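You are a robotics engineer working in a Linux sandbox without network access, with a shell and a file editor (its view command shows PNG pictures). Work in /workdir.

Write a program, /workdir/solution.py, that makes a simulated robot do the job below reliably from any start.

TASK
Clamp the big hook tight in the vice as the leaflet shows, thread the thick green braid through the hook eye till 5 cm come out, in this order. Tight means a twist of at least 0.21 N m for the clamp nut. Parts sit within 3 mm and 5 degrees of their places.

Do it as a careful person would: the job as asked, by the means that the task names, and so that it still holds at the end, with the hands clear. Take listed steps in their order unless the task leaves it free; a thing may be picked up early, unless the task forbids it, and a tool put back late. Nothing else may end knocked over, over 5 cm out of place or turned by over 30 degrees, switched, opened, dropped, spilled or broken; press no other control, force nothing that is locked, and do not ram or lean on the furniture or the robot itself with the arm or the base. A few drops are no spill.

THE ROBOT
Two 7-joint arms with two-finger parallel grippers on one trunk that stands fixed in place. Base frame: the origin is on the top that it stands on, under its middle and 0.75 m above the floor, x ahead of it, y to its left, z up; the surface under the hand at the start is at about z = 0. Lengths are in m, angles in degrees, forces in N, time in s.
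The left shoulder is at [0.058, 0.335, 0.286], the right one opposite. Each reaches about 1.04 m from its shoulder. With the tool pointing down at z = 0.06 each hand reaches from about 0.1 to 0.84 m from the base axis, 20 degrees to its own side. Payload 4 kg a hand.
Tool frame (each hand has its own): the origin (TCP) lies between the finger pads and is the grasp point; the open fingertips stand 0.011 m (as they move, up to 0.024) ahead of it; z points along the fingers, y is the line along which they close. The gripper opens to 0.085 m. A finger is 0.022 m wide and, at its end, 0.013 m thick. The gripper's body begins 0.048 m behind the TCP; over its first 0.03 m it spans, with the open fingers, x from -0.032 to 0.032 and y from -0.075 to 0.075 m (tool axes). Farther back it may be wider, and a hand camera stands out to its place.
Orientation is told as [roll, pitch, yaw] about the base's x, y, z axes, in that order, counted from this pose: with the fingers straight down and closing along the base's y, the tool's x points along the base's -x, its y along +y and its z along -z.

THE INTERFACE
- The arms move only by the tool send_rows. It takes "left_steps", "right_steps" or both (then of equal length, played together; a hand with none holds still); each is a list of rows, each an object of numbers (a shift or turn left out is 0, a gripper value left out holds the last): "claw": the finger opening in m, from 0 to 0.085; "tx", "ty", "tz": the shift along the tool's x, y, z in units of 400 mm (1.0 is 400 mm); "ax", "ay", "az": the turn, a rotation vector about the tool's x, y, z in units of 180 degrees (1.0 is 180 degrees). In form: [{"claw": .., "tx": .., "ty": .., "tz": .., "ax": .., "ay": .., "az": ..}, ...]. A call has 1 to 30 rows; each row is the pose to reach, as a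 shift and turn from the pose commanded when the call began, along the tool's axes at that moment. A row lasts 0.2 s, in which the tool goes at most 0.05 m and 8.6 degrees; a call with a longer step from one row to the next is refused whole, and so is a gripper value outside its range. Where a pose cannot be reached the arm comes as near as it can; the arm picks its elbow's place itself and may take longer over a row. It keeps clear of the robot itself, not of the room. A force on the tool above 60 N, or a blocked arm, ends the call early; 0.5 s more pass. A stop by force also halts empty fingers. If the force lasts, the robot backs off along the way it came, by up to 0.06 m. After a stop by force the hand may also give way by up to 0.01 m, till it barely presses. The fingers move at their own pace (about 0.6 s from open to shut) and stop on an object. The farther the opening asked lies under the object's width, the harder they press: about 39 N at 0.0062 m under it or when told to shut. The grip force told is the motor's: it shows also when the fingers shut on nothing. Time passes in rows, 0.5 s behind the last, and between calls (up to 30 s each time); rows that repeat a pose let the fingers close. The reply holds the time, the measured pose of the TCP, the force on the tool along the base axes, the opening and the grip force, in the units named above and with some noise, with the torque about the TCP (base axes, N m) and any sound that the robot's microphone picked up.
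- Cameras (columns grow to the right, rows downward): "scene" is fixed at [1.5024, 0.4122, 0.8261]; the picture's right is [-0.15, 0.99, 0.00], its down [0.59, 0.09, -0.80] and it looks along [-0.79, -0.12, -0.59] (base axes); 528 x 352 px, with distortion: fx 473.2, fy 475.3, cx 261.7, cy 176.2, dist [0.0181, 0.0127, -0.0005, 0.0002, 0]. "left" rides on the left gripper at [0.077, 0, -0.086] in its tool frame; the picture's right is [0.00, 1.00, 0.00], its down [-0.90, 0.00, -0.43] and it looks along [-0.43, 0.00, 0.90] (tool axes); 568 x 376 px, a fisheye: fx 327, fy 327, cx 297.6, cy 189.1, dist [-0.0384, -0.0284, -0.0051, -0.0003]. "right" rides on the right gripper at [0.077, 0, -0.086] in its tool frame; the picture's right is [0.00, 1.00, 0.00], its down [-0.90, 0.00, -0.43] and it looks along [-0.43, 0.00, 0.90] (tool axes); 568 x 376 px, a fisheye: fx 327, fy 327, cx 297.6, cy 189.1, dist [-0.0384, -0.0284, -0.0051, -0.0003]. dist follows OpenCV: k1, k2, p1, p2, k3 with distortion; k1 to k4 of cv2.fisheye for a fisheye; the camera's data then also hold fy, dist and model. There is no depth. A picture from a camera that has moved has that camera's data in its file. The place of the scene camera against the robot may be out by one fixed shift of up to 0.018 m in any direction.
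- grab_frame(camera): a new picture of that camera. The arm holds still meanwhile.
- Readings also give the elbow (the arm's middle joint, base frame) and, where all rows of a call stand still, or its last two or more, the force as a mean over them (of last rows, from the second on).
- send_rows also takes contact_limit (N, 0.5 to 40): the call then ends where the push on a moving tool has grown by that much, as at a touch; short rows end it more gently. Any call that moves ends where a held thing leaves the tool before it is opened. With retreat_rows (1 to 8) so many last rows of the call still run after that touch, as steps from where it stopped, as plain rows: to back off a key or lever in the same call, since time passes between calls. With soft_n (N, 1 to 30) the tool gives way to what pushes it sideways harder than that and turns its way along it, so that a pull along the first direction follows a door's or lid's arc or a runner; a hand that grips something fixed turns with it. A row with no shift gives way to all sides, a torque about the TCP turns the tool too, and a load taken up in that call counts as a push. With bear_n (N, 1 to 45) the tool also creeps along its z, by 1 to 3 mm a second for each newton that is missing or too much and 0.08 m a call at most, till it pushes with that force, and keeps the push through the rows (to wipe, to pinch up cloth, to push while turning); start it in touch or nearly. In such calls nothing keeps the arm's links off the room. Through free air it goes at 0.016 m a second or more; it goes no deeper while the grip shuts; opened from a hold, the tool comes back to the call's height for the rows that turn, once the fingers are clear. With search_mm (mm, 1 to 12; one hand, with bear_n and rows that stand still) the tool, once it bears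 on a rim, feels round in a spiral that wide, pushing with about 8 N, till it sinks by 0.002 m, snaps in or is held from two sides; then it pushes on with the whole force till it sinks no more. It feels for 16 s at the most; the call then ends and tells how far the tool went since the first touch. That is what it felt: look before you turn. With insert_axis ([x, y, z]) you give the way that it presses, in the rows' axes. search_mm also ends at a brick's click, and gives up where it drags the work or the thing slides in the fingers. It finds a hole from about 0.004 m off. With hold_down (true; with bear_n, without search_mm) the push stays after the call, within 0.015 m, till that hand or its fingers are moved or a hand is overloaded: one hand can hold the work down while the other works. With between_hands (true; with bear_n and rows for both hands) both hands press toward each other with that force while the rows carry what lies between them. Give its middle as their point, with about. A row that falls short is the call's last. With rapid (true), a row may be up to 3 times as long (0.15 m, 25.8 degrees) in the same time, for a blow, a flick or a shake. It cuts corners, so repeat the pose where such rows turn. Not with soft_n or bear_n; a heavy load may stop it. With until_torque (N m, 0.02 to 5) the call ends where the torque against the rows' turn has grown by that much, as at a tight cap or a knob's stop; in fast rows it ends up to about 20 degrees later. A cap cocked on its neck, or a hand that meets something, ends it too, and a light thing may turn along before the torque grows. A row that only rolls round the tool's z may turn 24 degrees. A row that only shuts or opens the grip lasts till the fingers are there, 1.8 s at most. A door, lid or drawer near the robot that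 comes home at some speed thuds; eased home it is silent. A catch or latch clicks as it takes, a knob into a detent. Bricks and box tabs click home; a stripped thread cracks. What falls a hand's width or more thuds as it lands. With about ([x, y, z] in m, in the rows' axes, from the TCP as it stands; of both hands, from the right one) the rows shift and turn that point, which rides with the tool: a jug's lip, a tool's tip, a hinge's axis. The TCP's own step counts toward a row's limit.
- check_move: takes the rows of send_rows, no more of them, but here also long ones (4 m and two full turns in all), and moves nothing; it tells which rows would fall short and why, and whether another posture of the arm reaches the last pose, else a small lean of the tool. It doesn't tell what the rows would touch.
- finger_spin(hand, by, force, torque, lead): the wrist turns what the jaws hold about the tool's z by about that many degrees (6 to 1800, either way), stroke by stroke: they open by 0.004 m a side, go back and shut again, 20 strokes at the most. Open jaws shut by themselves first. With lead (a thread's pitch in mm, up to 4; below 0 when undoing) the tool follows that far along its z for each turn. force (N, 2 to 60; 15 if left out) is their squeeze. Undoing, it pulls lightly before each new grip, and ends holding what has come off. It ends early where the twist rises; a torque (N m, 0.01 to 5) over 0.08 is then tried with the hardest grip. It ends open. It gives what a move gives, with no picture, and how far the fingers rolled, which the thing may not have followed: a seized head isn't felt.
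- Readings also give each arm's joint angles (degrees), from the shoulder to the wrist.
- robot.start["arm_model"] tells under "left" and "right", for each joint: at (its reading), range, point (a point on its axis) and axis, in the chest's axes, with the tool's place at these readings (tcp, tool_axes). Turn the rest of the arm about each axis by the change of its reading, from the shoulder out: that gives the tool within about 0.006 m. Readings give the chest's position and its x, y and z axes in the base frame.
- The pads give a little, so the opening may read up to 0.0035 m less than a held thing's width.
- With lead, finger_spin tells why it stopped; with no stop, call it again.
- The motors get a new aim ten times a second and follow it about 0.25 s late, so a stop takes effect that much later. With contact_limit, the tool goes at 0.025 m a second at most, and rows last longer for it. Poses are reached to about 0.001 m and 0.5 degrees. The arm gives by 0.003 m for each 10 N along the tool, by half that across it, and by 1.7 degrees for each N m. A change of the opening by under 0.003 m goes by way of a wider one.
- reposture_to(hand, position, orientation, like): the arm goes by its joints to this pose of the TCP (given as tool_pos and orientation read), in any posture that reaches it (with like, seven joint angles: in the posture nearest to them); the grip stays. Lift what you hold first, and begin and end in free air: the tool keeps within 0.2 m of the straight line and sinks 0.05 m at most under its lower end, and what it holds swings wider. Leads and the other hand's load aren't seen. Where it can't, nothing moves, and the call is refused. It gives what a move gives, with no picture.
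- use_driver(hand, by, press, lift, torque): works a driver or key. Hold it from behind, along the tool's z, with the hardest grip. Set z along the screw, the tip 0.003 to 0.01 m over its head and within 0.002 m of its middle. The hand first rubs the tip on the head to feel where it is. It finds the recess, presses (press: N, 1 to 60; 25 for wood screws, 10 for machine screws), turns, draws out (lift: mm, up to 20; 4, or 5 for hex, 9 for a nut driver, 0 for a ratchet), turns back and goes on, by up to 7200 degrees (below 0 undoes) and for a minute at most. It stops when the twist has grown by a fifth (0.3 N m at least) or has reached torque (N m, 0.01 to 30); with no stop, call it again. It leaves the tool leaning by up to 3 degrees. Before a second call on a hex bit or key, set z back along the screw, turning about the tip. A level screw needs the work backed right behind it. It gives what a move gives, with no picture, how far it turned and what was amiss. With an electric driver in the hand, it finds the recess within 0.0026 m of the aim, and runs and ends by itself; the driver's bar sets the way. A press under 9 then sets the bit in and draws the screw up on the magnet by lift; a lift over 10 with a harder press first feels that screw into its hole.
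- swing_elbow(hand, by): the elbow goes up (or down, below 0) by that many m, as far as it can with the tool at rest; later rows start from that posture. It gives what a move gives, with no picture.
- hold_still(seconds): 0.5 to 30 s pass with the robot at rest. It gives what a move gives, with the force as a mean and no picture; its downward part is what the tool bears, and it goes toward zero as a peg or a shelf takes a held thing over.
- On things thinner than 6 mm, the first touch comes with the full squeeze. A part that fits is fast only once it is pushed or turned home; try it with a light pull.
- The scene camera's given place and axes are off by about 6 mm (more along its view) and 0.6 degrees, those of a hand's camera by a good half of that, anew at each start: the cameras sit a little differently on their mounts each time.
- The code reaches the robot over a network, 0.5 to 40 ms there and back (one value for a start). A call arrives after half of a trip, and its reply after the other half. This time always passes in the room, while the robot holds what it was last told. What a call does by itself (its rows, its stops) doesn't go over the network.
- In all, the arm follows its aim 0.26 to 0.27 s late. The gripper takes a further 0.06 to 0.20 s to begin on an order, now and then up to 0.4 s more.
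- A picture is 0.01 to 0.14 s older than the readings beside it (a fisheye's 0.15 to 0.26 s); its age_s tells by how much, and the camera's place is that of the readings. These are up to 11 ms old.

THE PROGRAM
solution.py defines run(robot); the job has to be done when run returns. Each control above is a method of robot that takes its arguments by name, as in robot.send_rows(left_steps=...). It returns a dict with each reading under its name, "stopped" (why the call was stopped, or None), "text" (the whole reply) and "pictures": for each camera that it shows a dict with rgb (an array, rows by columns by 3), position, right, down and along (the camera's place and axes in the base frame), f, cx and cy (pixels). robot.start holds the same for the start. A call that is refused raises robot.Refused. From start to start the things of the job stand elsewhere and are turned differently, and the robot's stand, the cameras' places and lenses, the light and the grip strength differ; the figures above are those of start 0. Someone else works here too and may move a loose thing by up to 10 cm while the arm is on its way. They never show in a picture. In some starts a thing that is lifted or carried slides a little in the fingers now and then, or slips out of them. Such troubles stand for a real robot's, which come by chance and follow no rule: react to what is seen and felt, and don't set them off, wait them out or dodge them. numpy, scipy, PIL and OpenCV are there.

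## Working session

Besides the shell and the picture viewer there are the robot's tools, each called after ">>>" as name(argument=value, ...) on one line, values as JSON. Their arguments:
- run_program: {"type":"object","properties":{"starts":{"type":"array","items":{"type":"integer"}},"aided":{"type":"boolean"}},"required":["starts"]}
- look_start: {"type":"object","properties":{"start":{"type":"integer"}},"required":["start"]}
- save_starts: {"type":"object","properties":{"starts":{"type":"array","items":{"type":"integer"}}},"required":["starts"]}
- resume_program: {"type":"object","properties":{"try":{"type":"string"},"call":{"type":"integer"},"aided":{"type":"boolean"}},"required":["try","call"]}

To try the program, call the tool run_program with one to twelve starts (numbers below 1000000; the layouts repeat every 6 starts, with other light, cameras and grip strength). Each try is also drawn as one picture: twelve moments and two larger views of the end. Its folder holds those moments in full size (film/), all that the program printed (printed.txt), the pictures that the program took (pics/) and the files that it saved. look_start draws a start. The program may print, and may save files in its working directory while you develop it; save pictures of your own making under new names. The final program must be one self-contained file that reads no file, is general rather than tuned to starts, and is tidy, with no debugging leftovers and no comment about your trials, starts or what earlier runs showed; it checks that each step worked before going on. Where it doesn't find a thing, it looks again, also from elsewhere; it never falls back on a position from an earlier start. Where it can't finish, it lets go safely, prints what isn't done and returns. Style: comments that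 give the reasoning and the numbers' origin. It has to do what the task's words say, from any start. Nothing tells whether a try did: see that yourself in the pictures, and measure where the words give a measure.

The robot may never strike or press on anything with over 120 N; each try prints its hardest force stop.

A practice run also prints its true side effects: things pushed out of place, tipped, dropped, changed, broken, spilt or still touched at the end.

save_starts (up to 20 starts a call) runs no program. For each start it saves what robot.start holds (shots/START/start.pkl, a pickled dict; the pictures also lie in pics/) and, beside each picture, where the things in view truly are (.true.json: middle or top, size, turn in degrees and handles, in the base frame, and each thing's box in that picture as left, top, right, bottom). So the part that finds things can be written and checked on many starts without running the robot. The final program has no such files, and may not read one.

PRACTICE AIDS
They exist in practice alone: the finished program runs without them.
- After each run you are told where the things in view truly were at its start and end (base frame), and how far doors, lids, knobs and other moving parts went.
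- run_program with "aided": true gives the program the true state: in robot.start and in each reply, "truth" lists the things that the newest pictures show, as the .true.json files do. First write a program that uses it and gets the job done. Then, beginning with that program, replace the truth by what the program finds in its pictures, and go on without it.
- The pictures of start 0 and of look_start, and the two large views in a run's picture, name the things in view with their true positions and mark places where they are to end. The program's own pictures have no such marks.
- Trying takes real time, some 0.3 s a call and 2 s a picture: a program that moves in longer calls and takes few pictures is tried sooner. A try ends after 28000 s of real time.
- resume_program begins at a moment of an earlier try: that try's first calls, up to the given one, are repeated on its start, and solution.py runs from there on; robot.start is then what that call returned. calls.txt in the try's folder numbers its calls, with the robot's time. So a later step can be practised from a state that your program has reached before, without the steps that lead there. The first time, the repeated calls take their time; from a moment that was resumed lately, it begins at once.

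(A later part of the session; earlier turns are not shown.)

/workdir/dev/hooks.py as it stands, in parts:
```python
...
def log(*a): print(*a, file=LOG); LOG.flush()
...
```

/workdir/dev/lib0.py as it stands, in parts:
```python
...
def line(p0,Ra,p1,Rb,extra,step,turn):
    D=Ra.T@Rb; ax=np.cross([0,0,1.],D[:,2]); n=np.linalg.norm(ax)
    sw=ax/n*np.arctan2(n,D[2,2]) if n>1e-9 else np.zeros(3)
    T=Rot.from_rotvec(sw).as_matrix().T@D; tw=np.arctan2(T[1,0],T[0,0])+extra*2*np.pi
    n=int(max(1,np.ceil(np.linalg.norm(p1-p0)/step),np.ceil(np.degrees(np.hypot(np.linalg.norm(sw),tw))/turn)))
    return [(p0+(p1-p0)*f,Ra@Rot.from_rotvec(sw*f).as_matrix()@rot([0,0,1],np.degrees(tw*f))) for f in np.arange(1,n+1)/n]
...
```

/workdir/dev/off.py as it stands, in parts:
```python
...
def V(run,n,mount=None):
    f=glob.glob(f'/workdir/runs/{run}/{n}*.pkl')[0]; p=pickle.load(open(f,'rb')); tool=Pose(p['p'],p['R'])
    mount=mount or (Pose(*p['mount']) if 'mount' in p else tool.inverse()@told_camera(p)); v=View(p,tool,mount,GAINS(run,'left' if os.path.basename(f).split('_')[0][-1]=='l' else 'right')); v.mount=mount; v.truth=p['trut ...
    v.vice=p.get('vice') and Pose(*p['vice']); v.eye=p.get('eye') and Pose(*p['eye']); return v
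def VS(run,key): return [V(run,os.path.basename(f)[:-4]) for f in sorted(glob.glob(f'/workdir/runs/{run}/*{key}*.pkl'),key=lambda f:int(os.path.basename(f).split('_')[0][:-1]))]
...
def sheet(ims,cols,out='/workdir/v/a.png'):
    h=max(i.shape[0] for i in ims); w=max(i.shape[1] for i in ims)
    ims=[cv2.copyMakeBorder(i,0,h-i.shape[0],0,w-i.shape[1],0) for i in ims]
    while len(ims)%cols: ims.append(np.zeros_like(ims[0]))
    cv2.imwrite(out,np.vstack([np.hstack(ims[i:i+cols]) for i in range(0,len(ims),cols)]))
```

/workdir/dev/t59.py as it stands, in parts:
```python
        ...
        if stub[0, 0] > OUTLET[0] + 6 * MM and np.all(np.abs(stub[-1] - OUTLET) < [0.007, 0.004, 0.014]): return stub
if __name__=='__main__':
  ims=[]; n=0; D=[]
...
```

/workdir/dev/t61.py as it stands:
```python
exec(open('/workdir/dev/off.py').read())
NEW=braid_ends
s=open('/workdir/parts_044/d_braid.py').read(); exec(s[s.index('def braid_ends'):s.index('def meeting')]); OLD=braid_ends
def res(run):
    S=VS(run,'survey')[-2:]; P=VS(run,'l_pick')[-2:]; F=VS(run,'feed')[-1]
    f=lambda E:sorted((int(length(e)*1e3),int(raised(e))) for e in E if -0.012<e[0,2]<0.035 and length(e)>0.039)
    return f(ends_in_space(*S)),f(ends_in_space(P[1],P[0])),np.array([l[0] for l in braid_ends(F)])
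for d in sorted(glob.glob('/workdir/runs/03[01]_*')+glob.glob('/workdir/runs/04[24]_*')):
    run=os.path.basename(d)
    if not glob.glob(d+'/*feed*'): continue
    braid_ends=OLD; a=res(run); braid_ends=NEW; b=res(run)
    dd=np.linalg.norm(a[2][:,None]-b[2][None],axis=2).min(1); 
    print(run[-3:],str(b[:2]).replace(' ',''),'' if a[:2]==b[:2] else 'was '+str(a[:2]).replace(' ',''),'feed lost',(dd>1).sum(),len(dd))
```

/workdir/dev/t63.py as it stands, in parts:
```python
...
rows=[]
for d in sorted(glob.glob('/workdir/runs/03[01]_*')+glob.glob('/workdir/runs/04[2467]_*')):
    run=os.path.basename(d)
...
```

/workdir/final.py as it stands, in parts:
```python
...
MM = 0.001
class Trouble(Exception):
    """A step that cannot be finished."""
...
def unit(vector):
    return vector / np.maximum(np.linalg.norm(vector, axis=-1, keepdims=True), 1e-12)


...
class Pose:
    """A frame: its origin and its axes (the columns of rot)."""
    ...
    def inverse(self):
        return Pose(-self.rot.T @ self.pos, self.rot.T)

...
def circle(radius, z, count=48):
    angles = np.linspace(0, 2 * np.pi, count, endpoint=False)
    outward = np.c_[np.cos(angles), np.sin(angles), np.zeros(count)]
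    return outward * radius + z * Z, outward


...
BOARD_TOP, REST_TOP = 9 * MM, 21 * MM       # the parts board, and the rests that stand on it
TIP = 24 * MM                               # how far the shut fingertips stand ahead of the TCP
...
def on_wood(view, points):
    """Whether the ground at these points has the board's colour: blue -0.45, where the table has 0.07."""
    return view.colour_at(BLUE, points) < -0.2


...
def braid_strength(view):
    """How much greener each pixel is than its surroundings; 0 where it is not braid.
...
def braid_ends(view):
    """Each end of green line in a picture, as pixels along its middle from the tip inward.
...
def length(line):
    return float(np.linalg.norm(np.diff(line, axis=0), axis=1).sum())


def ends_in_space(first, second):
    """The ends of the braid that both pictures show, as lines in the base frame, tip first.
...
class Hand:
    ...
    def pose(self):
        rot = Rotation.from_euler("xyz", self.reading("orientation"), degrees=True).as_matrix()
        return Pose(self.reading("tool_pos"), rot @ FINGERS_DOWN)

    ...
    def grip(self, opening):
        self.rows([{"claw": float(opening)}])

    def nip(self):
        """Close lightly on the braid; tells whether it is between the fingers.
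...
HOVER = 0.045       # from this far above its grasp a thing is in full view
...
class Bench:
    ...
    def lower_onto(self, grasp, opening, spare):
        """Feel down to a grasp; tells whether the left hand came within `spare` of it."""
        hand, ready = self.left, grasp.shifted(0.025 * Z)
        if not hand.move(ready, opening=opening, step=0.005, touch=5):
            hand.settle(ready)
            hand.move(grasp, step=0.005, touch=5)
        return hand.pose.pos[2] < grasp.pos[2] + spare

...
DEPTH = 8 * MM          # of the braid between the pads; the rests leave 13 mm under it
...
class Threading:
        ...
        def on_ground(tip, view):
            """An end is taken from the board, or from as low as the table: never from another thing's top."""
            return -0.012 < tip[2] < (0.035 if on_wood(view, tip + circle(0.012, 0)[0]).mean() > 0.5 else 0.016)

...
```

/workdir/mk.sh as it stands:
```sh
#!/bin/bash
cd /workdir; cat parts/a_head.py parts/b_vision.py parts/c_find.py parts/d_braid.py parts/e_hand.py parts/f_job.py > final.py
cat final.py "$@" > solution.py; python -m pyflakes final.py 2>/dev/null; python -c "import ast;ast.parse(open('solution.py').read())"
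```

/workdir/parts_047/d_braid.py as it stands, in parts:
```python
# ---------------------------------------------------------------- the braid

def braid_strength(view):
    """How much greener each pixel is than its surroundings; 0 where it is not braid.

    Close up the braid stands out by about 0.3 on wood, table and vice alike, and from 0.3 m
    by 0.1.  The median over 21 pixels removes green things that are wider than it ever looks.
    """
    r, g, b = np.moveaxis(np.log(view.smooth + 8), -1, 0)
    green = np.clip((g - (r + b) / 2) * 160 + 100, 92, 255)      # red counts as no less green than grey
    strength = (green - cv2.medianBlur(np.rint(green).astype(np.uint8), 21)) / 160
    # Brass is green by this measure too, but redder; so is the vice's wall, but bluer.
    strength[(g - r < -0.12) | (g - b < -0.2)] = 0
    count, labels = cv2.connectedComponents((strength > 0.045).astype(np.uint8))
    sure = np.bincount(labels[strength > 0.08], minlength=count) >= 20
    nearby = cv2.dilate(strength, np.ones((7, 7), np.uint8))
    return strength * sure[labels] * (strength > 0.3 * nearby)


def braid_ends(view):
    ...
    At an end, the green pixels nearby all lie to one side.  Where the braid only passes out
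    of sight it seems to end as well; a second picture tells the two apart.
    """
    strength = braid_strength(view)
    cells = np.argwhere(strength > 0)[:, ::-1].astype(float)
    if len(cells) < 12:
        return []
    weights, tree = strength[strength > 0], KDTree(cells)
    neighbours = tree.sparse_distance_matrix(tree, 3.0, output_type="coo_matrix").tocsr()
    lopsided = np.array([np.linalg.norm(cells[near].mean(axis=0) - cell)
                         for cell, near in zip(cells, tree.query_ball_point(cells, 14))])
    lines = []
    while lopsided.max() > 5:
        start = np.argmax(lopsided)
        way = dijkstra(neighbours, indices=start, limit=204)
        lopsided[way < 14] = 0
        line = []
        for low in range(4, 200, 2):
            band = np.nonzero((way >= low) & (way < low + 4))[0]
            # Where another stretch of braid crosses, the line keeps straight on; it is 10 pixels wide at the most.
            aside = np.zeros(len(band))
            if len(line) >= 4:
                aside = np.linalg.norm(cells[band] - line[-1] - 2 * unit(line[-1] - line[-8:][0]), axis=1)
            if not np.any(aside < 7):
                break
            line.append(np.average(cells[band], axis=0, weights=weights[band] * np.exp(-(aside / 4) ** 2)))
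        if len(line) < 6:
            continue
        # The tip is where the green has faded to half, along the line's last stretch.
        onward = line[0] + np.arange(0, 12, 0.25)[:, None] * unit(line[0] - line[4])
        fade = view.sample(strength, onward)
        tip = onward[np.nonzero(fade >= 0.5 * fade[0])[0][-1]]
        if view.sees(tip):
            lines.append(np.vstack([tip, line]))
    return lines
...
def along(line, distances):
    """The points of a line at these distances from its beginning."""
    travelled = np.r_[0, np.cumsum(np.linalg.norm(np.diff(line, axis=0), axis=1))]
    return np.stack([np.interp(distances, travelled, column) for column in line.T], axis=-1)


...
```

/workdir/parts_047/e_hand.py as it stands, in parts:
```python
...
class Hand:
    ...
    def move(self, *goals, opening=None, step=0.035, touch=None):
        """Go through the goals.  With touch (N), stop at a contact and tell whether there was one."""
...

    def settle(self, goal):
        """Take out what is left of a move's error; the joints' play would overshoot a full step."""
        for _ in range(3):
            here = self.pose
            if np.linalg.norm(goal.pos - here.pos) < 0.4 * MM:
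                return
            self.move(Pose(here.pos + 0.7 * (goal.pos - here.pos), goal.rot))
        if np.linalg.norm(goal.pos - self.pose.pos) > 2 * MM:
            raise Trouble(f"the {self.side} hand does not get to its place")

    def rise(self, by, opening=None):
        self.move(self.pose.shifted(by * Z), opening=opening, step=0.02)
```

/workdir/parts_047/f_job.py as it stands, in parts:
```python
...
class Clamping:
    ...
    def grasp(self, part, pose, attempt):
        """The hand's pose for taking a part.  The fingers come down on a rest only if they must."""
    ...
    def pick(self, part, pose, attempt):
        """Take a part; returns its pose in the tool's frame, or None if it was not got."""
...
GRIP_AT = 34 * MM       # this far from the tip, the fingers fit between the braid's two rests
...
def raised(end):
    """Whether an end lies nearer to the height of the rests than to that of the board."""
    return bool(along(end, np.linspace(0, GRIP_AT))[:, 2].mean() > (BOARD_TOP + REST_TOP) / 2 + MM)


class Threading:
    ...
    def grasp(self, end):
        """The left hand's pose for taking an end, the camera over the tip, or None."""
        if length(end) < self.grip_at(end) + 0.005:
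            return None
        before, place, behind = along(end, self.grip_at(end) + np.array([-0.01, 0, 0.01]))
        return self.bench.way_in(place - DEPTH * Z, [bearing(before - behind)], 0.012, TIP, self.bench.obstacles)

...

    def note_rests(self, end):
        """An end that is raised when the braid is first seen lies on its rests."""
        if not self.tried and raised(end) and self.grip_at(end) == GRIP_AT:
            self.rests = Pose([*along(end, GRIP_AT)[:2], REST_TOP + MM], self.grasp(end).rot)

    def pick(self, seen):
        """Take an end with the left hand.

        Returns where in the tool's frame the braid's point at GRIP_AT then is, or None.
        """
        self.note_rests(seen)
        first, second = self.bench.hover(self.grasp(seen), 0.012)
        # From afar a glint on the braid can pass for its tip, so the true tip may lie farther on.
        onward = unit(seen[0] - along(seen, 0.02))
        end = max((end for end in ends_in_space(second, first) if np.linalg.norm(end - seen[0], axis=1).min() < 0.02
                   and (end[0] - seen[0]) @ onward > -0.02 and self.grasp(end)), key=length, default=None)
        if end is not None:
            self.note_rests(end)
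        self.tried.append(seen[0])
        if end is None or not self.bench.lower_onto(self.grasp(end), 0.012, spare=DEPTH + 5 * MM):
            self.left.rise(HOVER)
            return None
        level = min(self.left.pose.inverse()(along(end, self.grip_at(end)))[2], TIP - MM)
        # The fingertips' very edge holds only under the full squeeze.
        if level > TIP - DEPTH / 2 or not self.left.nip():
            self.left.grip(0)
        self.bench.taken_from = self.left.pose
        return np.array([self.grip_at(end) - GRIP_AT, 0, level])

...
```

```bash
cd /workdir && python - <<'E'
p='parts/d_braid.py'; s=open(p).read()
old=s[s.index("    count, labels = cv2.connectedComponents"):s.index("    nearby = cv2.dilate")]
new='''    count, labels = cv2.connectedComponents((strength > 0.045).astype(np.uint8))
    # Wood in glare turns yellow, but never greener than red, as most of the braid is.
    sure = np.bincount(labels[(strength > 0.08) & (g - r > -0.01)], minlength=count) >= 20
'''
s=s.replace(old,new)
s=s.replace('''    neighbours = tree.sparse_distance_matrix(tree, 3.0, output_type="coo_matrix").tocsr()
''','''    neighbours = tree.sparse_distance_matrix(tree, GLINT, output_type="coo_matrix").tocsr()
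''')
old=s[s.index("        line = []\n        for low"):s.index("        if len(line) < 6:")]
new='''        line, reached = [], 4
        for low in range(4, 200, 2):
            band = np.nonzero((way >= low) & (way < low + 4))[0]
            # Where another stretch of braid crosses, the line keeps straight on; it is 10 pixels wide at the most.
            aside = np.zeros(len(band))
            if len(line) >= 4:
                ahead = line[-1] + (low - reached) * unit(line[-1] - line[-8:][0])
                aside = np.linalg.norm(cells[band] - ahead, axis=1)
            if np.any(aside < 7):
                line.append(np.average(cells[band], axis=0, weights=weights[band] * np.exp(-(aside / 4) ** 2)))
                reached = low
            elif low - reached > GLINT:
                break
'''
s=s.replace(old,new)
s=s.replace('''# ---------------------------------------------------------------- the braid

''','''# ---------------------------------------------------------------- the braid

GLINT = 8       # pixels; a glint leaves a gap this long in the green


''')
open(p,'w').write(s)

p='parts/e_hand.py'; s=open(p).read()
old=s[s.index("    def settle(self, goal):"):s.index("    def rise(")]
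new='''    def settle(self, goal):
        """Take out what is left of a move's error.

        The joints' play would overshoot a full step, and now and then adds 2 mm to a small one.
        """
        for allowed in (0.4, 0.4, 0.6, 0.9, 1.3, 2, 3, 4):
            here = self.pose
            if np.linalg.norm(goal.pos - here.pos) < allowed * MM:
                return
            self.move(Pose(here.pos + 0.7 * (goal.pos - here.pos), goal.rot))
        raise Trouble(f"the {self.side} hand does not get to its place")

'''
open(p,'w').write(s.replace(old,new))

p='parts/f_job.py'; s=open(p).read()
old=s[s.index("    def note_rests(self, end):"):s.index("    def pick(self, seen):")]
s=s.replace(old,'')
s=s.replace("        self.note_rests(seen)\n","")
s=s.replace('''        if end is not None:
            self.note_rests(end)
''','''        if end is not None and not self.rests and raised(end):      # the first raised end lies on its rests
            self.rests = Pose([*along(end, GRIP_AT)[:2], REST_TOP + MM], self.grasp(end).rot)
''')
open(p,'w').write(s)
E
sed -n '/def grip_at/,/def lay_on_rests/p' parts/f_job.py
sed -i "s#'/workdir/parts_044/d_braid.py'#'/workdir/parts_047/d_braid.py'#; s#04\[24\]_#04[2467]_#" dev/t61.py
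sed -i "s#S=VS(run,'survey')\[-2:\]; P=VS(run,'l_pick')\[-2:\]#S=[v for v in VS(run,'survey') if v.eye][:2]; P=[v for v in VS(run,'l_pick') if v.eye][:2]#" dev/t61.py
sed -i "s#^    print(run\[-3:\].*#    if max([0]+[abs(x[0]-y[0]) for k in (0,1) for x,y in zip(a[k],b[k])])>6 or [len(x) for x in a[:2]]!=[len(x) for x in b[:2]] or (dd>1).any(): print(run[:3],run[-3:],str(b[:2]).replace(' ',''),'was '+str(a[:2]).replace(' ',''),'feed lost',a[2][dd>1].round().tolist())#" dev/t61.py
timeout 570 python dev/t61.py
```

```text
    def grip_at(self, end):
        """How far from its tip an end is taken.  One that has to go onto the rests first needs no stub."""
        return GRIP_AT if not self.rests or (raised(end) and length(end) > GRIP_AT + 0.015) else 0.014

    def grasp(self, end):
        """The left hand's pose for taking an end, the camera over the tip, or None."""
        if length(end) < self.grip_at(end) + 0.005:
            return None
        before, place, behind = along(end, self.grip_at(end) + np.array([-0.01, 0, 0.01]))
        return self.bench.way_in(place - DEPTH * Z, [bearing(before - behind)], 0.012, TIP, self.bench.obstacles)

    def search(self):
        """An end of the braid that can be taken: a raised one first, else the one tried least."""
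        def rank(end):
            tries = sum(np.linalg.norm(end[0] - tip) < 0.02 for tip in self.tried)
            return tries - 3 * (raised(end) and self.grip_at(end) == GRIP_AT), -length(end)

        def on_ground(tip, view):
            """An end is taken from the board, or from as low as the table: never from another thing's top."""
            return -0.012 < tip[2] < (0.035 if on_wood(view, tip + circle(0.012, 0)[0]).mean() > 0.5 else 0.016)

        ends = []
        for views in self.bench.survey():
            ends += [end for end in ends_in_space(*views) if on_ground(end[0], views[1]) and self.grasp(end)]
            # Untouched, the braid has a raised end, though glare may hide it from one side.
            if ends and min(map(rank, ends))[0] < (1 if self.tried else 0):
                break
        if not ends:
            raise Trouble("no end of the braid can be got at")
        return min(ends, key=rank)

    def pick(self, seen):
        """Take an end with the left hand.

        Returns where in the tool's frame the braid's point at GRIP_AT then is, or None.
        """
        first, second = self.bench.hover(self.grasp(seen), 0.012)
        # From afar a glint on the braid can pass for its tip, so the true tip may lie farther on.
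        onward = unit(seen[0] - along(seen, 0.02))
        end = max((end for end in ends_in_space(second, first) if np.linalg.norm(end - seen[0], axis=1).min() < 0.02
                   and (end[0] - seen[0]) @ onward > -0.02 and self.grasp(end)), key=length, default=None)
        if end is not None and not self.rests and raised(end):      # the first raised end lies on its rests
            self.rests = Pose([*along(end, GRIP_AT)[:2], REST_TOP + MM], self.grasp(end).rot)
        self.tried.append(seen[0])
        if end is None or not self.bench.lower_onto(self.grasp(end), 0.012, spare=DEPTH + 5 * MM):
            self.left.rise(HOVER)
            return None
        level = min(self.left.pose.inverse()(along(end, self.grip_at(end)))[2], TIP - MM)
        # The fingertips' very edge holds only under the full squeeze.
        if level > TIP - DEPTH / 2 or not self.left.nip():
            self.left.grip(0)
        self.bench.taken_from = self.left.pose
        return np.array([self.grip_at(end) - GRIP_AT, 0, level])

    def lay_on_rests(self, held):
030 100 ([(189,0),(208,1)],[(83,0),(147,1)]) was ([(185,0),(206,1)],[(83,0),(145,1)]) feed lost [[65.0, 280.0]]
030 101 ([(187,0),(213,1)],[(85,0),(146,1)]) was ([(183,0),(209,1)],[(85,0),(143,1)]) feed lost [[62.0, 307.0], [68.0, 278.0], [54.0, 286.0]]
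030 104 ([(193,0),(215,1)],[(87,0),(145,1)]) was ([(189,0),(213,1)],[(89,0),(143,1)]) feed lost [[62.0, 298.0], [54.0, 268.0], [71.0, 295.0]]
031 107 ([(188,0),(209,1)],[(94,0),(144,1)]) was ([(185,0),(207,1)],[(94,0),(139,1)]) feed lost [[70.0, 270.0]]
031 109 ([(190,0),(215,1)],[(94,0),(142,1)]) was ([(187,0),(212,1)],[(95,0),(141,1)]) feed lost [[52.0, 302.0]]
031 110 ([(187,0),(212,1)],[(89,0),(144,1)]) was ([(183,0),(209,1)],[(89,0),(140,1)]) feed lost [[47.0, 272.0]]
031 112 ([(186,0),(210,1)],[(89,0),(149,1)]) was ([(183,0),(208,1)],[(89,0),(146,1)]) feed lost [[77.0, 313.0], [60.0, 277.0], [76.0, 291.0], [64.0, 302.0]]
031 115 ([(188,0),(214,1)],[(93,0),(143,1)]) was ([(186,0),(211,1)],[(93,0),(141,1)]) feed lost [[66.0, 298.0], [55.0, 303.0], [43.0, 277.0]]
031 117 ([(136,0),(203,1)],[(90,0),(153,1)]) was ([(135,0),(201,1)],[(91,0),(149,1)]) feed lost [[92.0, 289.0]]
042 113 ([(188,0),(209,1)],[(97,0),(144,1)]) was ([(148,0),(207,1)],[(92,0),(139,1)]) feed lost [[65.0, 271.0]]
042 268 ([(195,0),(215,1)],[(72,0),(158,1),(194,0)]) was ([(193,0),(211,1)],[(71,0),(156,1),(191,0)]) feed lost [[65.0, 273.0]]
042 341 ([(42,0),(42,1),(188,0)],[(111,0),(121,1)]) was ([(42,0),(42,1),(186,0)],[(114,0),(118,1)]) feed lost [[67.0, 268.0], [55.0, 267.0]]
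044 118 ([(191,0),(213,1)],[(88,0),(158,1)]) was ([(188,0),(211,1)],[(88,0),(154,1)]) feed lost [[76.0, 308.0]]
044 119 ([(180,0),(208,1)],[(80,0),(143,1)]) was ([(178,0),(204,1)],[(80,0),(138,1)]) feed lost [[49.0, 289.0]]
044 124 ([(185,0),(206,1)],[(87,0),(138,1)]) was ([(182,0),(204,1)],[(94,0),(136,1)]) feed lost [[56.0, 278.0], [73.0, 291.0], [59.0, 301.0]]
044 125 ([(186,0),(212,1)],[(95,0),(148,1)]) was ([(182,0),(209,1)],[(94,0),(146,1)]) feed lost [[47.0, 249.0], [72.0, 269.0], [57.0, 276.0]]
044 127 ([(193,0),(220,1)],[(92,0),(158,1)]) was ([(189,0),(217,1)],[(91,0),(156,1)]) feed lost [[67.0, 311.0], [74.0, 307.0], [71.0, 294.0]]
044 341 ([],[(127,0)]) was ([],[(127,0)]) feed lost [[72.0, 276.0]]
046 243 ([(191,0),(211,1)],[(90,0),(161,1)]) was ([(187,0),(208,1)],[(90,0),(154,1)]) feed lost [[93.0, 284.0]]
046 341 ([(46,1)],[(111,1)]) was ([(46,1)],[(111,1)]) feed lost [[70.0, 278.0]]
047 290 ([(195,0)],[(60,0)]) was ([(193,0)],[(59,0)]) feed lost [[52.0, 288.0], [65.0, 282.0]]
047 328 ([(187,0)],[(40,0)]) was ([(183,0)],[(40,0)]) feed lost [[76.0, 289.0], [63.0, 297.0]]
```

```bash
cd /workdir && cat > dev/t64.py <<'E'
exec(open('/workdir/dev/off.py').read())
ims=[]
for r,n,x,y in (('047_start328','57l',370,240),('047_start328','58l',315,240),('044_start341','47l',358,225),('044_start341','48l',303,225),('047_start290',None,370,240)):
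    v=V(r,n) if n else [v for v in VS(r,'survey') if v.eye][0]
    s=braid_strength(v); a=np.array([x-35,y-55]); c=lambda im:cv2.resize(np.ascontiguousarray(im[a[1]:a[1]+110,a[0]:a[0]+70]),None,fx=5,fy=5,interpolation=cv2.INTER_NEAREST)
    ims.append(c(v.rgb[:,:,::-1])); im=c(cv2.cvtColor(np.clip(s*1500,0,255).astype(np.uint8),cv2.COLOR_GRAY2BGR))
    for l in braid_ends(v):
        q=np.rint((l-a+0.5)*5).astype(np.int32); cv2.polylines(im,[q],False,(0,0,255),1); cv2.circle(im,tuple(q[0].tolist()),7,(255,0,255),1)
    ims.append(im)
sheet(ims[0::2]+ims[1::2],5)
E
python dev/t64.py
```

```text
(no output)
```

View /workdir/v/a.png

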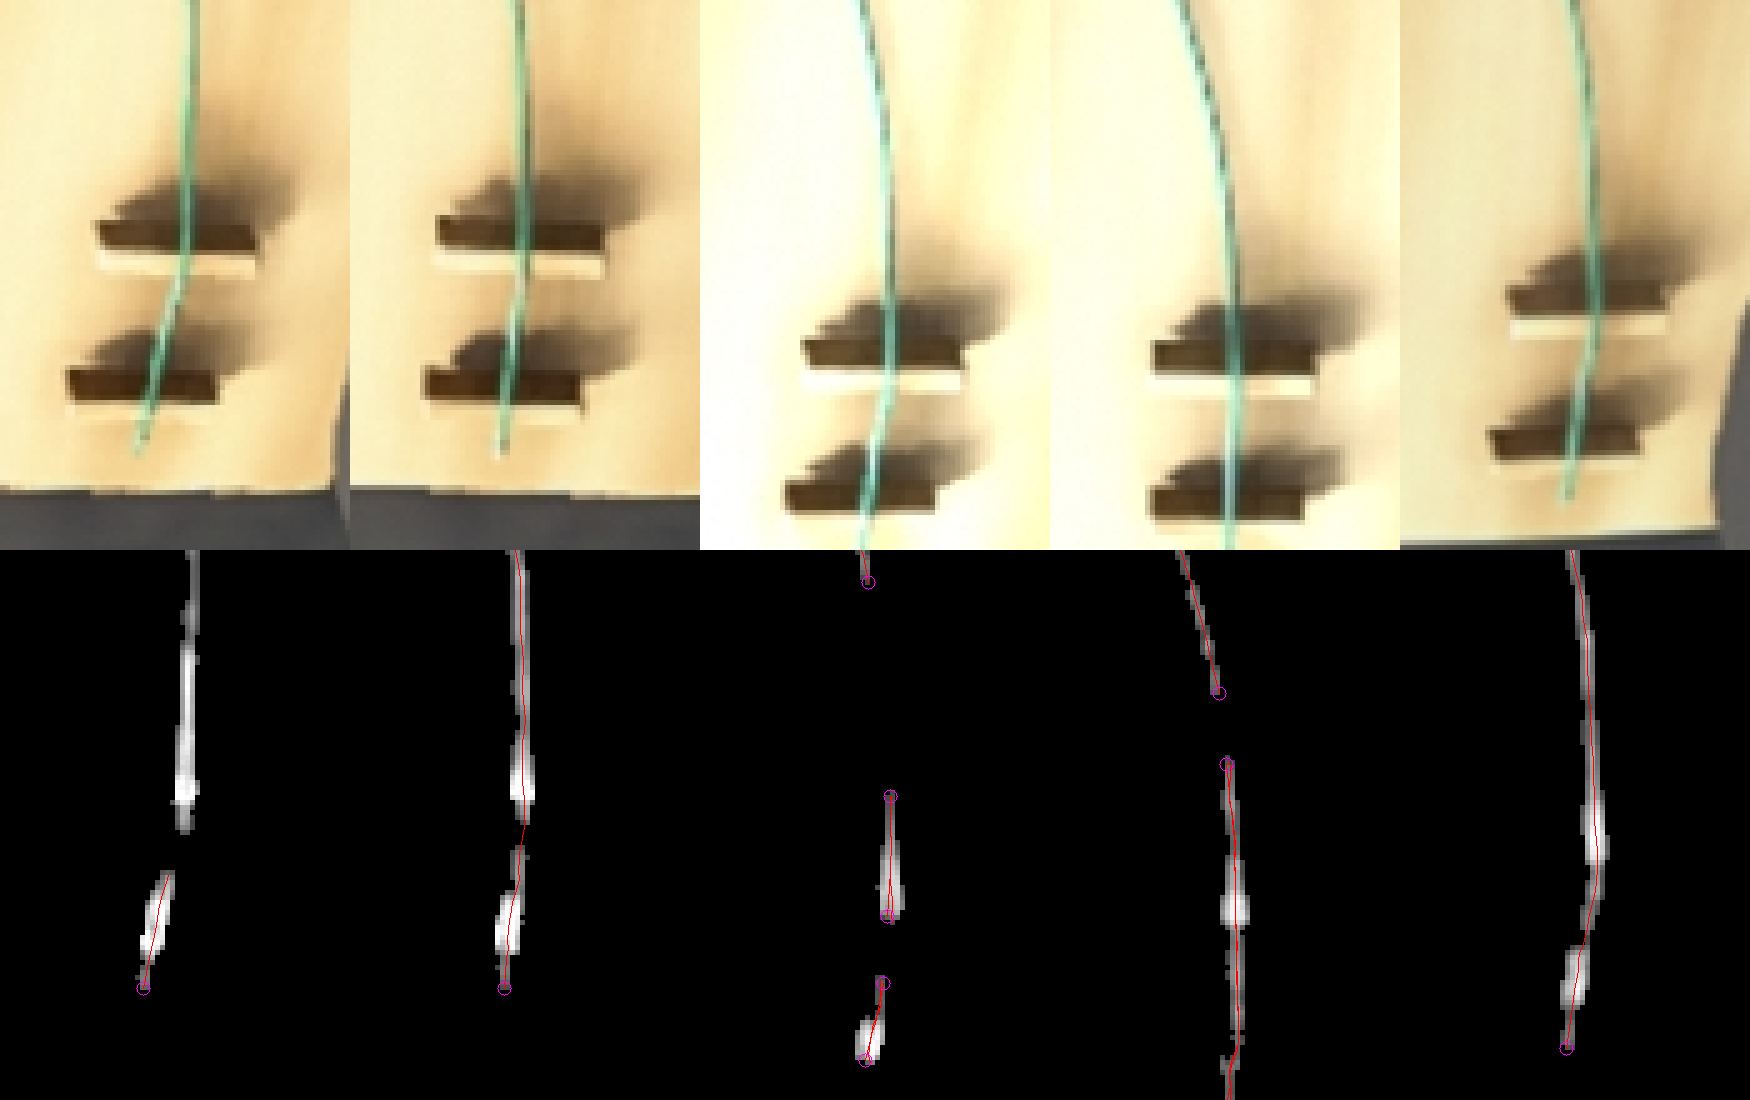

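```bash
cd /workdir && cat > dev/t65.py <<'E'
exec(open('/workdir/dev/off.py').read())
OLD=braid_strength
def NEW(view):
    r, g, b = np.moveaxis(np.log(view.smooth + 8), -1, 0)
    def above(tint, floor):
        levels = np.clip(np.maximum(tint, floor) * 160 + 100, 0, 255)
        return (levels - cv2.medianBlur(np.rint(levels).astype(np.uint8), 21)) / 160
    strength = above(g - (r + b) / 2, -0.05)
    sure = (strength > 0.08) & (g - r > -0.01)
    strength = np.maximum(strength, np.minimum(K * above(g - r, -0.1), 0.06) * (view.light > LIGHT_))
    strength[(g - r < -0.12) | (g - b < -0.2)] = 0
    count, labels = cv2.connectedComponents((strength > 0.045).astype(np.uint8))
    sure = np.bincount(labels[sure & (strength > 0)], minlength=count) >= 20
    nearby = cv2.dilate(strength, np.ones((7, 7), np.uint8))
    return strength * sure[labels] * (strength > 0.3 * nearby)
K=0.8; LIGHT_=330
if __name__=='__main__':
  tot={}
  for d in sorted(glob.glob('/workdir/runs/04[2467]_*')):
    run=os.path.basename(d)
    S=[v for v in VS(run,'survey') if v.eye][:12] or VS(run,'survey')[:2]
    if not S: continue
    out=[]
    for i in range(0,min(len(S),6),2):
      o=[]
      for braid_strength in (OLD,NEW):
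        E=[e for e in ends_in_space(S[i],S[i+1]) if -0.012<e[0,2]<0.035 and length(e)>0.02]
        o.append(sorted((int(S[i].vice.inverse()(e[0])[0]*1e3),int(length(e)*1e3)) for e in E))
      if len(o[0])!=len(o[1]) or np.abs(np.array(o[0])-np.array(o[1])).max(initial=0)>4: out.append('%d %s->%s'%(i//2,o[0],o[1]))
    if out: print(run[:3],run[-3:],' '.join(out).replace(', ',','))
E
timeout 570 python dev/t65.py
```

```text
042 341 0 [(313,188),(333,42),(372,42)]->[(305,195)] 1 []->[(301,189)]
044 341 0 []->[(301,189)] 2 [(297,76)]->[(237,95),(298,77),(429,224)]
046 328 0 [(297,186)]->[(300,192),(419,211)]
046 341 0 [(374,46),(391,21)]->[(302,188)]
047 243 2 [(303,22),(408,209)]->[(408,210)]
047 328 0 [(295,187),(415,27)]->[(296,189),(420,33)] 2 [(298,111)]->[(299,202)]
047 340 1 [(300,121)]->[(222,103),(300,121)]
```

```bash
cd /workdir && python - <<'E'
p='parts/f_job.py'; s=open(p).read()
old=s[s.index("        def on_ground(tip, view):"):s.index("        ends = []\n")]
new='''        def on_free_ground(tip, view):
            """On the board or as low as the table, and short of the stamp and tub, 0.3 m off the vice's axis."""
            top = 0.035 if on_wood(view, tip + circle(0.012, 0)[0]).mean() > 0.5 else 0.016
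            return -0.012 < tip[2] < top and self.bench.vice.inverse()(tip)[1] < 0.22

'''
s=s.replace(old,new).replace("if on_ground(end[0], views[1])","if on_free_ground(end[0], views[1])")
old=s[s.index("        if end is not None and not self.rests and raised(end):"):s.index("    def lay_on_rests")]
new='''        self.tried.append(seen[0])
        if end is None or not self.bench.lower_onto(self.grasp(end), 0.012, spare=DEPTH + 5 * MM):
            self.left.rise(HOVER)
            return None
        grip_at = self.grip_at(end)
        place = along(end, grip_at)
        if not self.rests and raised(end):
            self.rests = Pose([*place[:2], REST_TOP + MM], self.grasp(end).rot)
        level = min(self.left.pose.inverse()(place)[2], TIP - MM)
        # The fingertips' very edge holds only under the full squeeze.
        if level > TIP - DEPTH / 2 or not self.left.nip():
            self.left.grip(0)
        self.bench.taken_from = self.left.pose
        return np.array([grip_at - GRIP_AT, 0, level])

'''
s=s.replace(old,new)
open(p,'w').write(s)
E
./mk.sh dev/hooks.py; awk 'length>120{print FILENAME": "FNR}' final.py; python dev/t59.py 2>&1 | tail -1; rm -rf parts_048; cp -r parts parts_048
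```

```text
75 [0.02 0.15 0.54]
```

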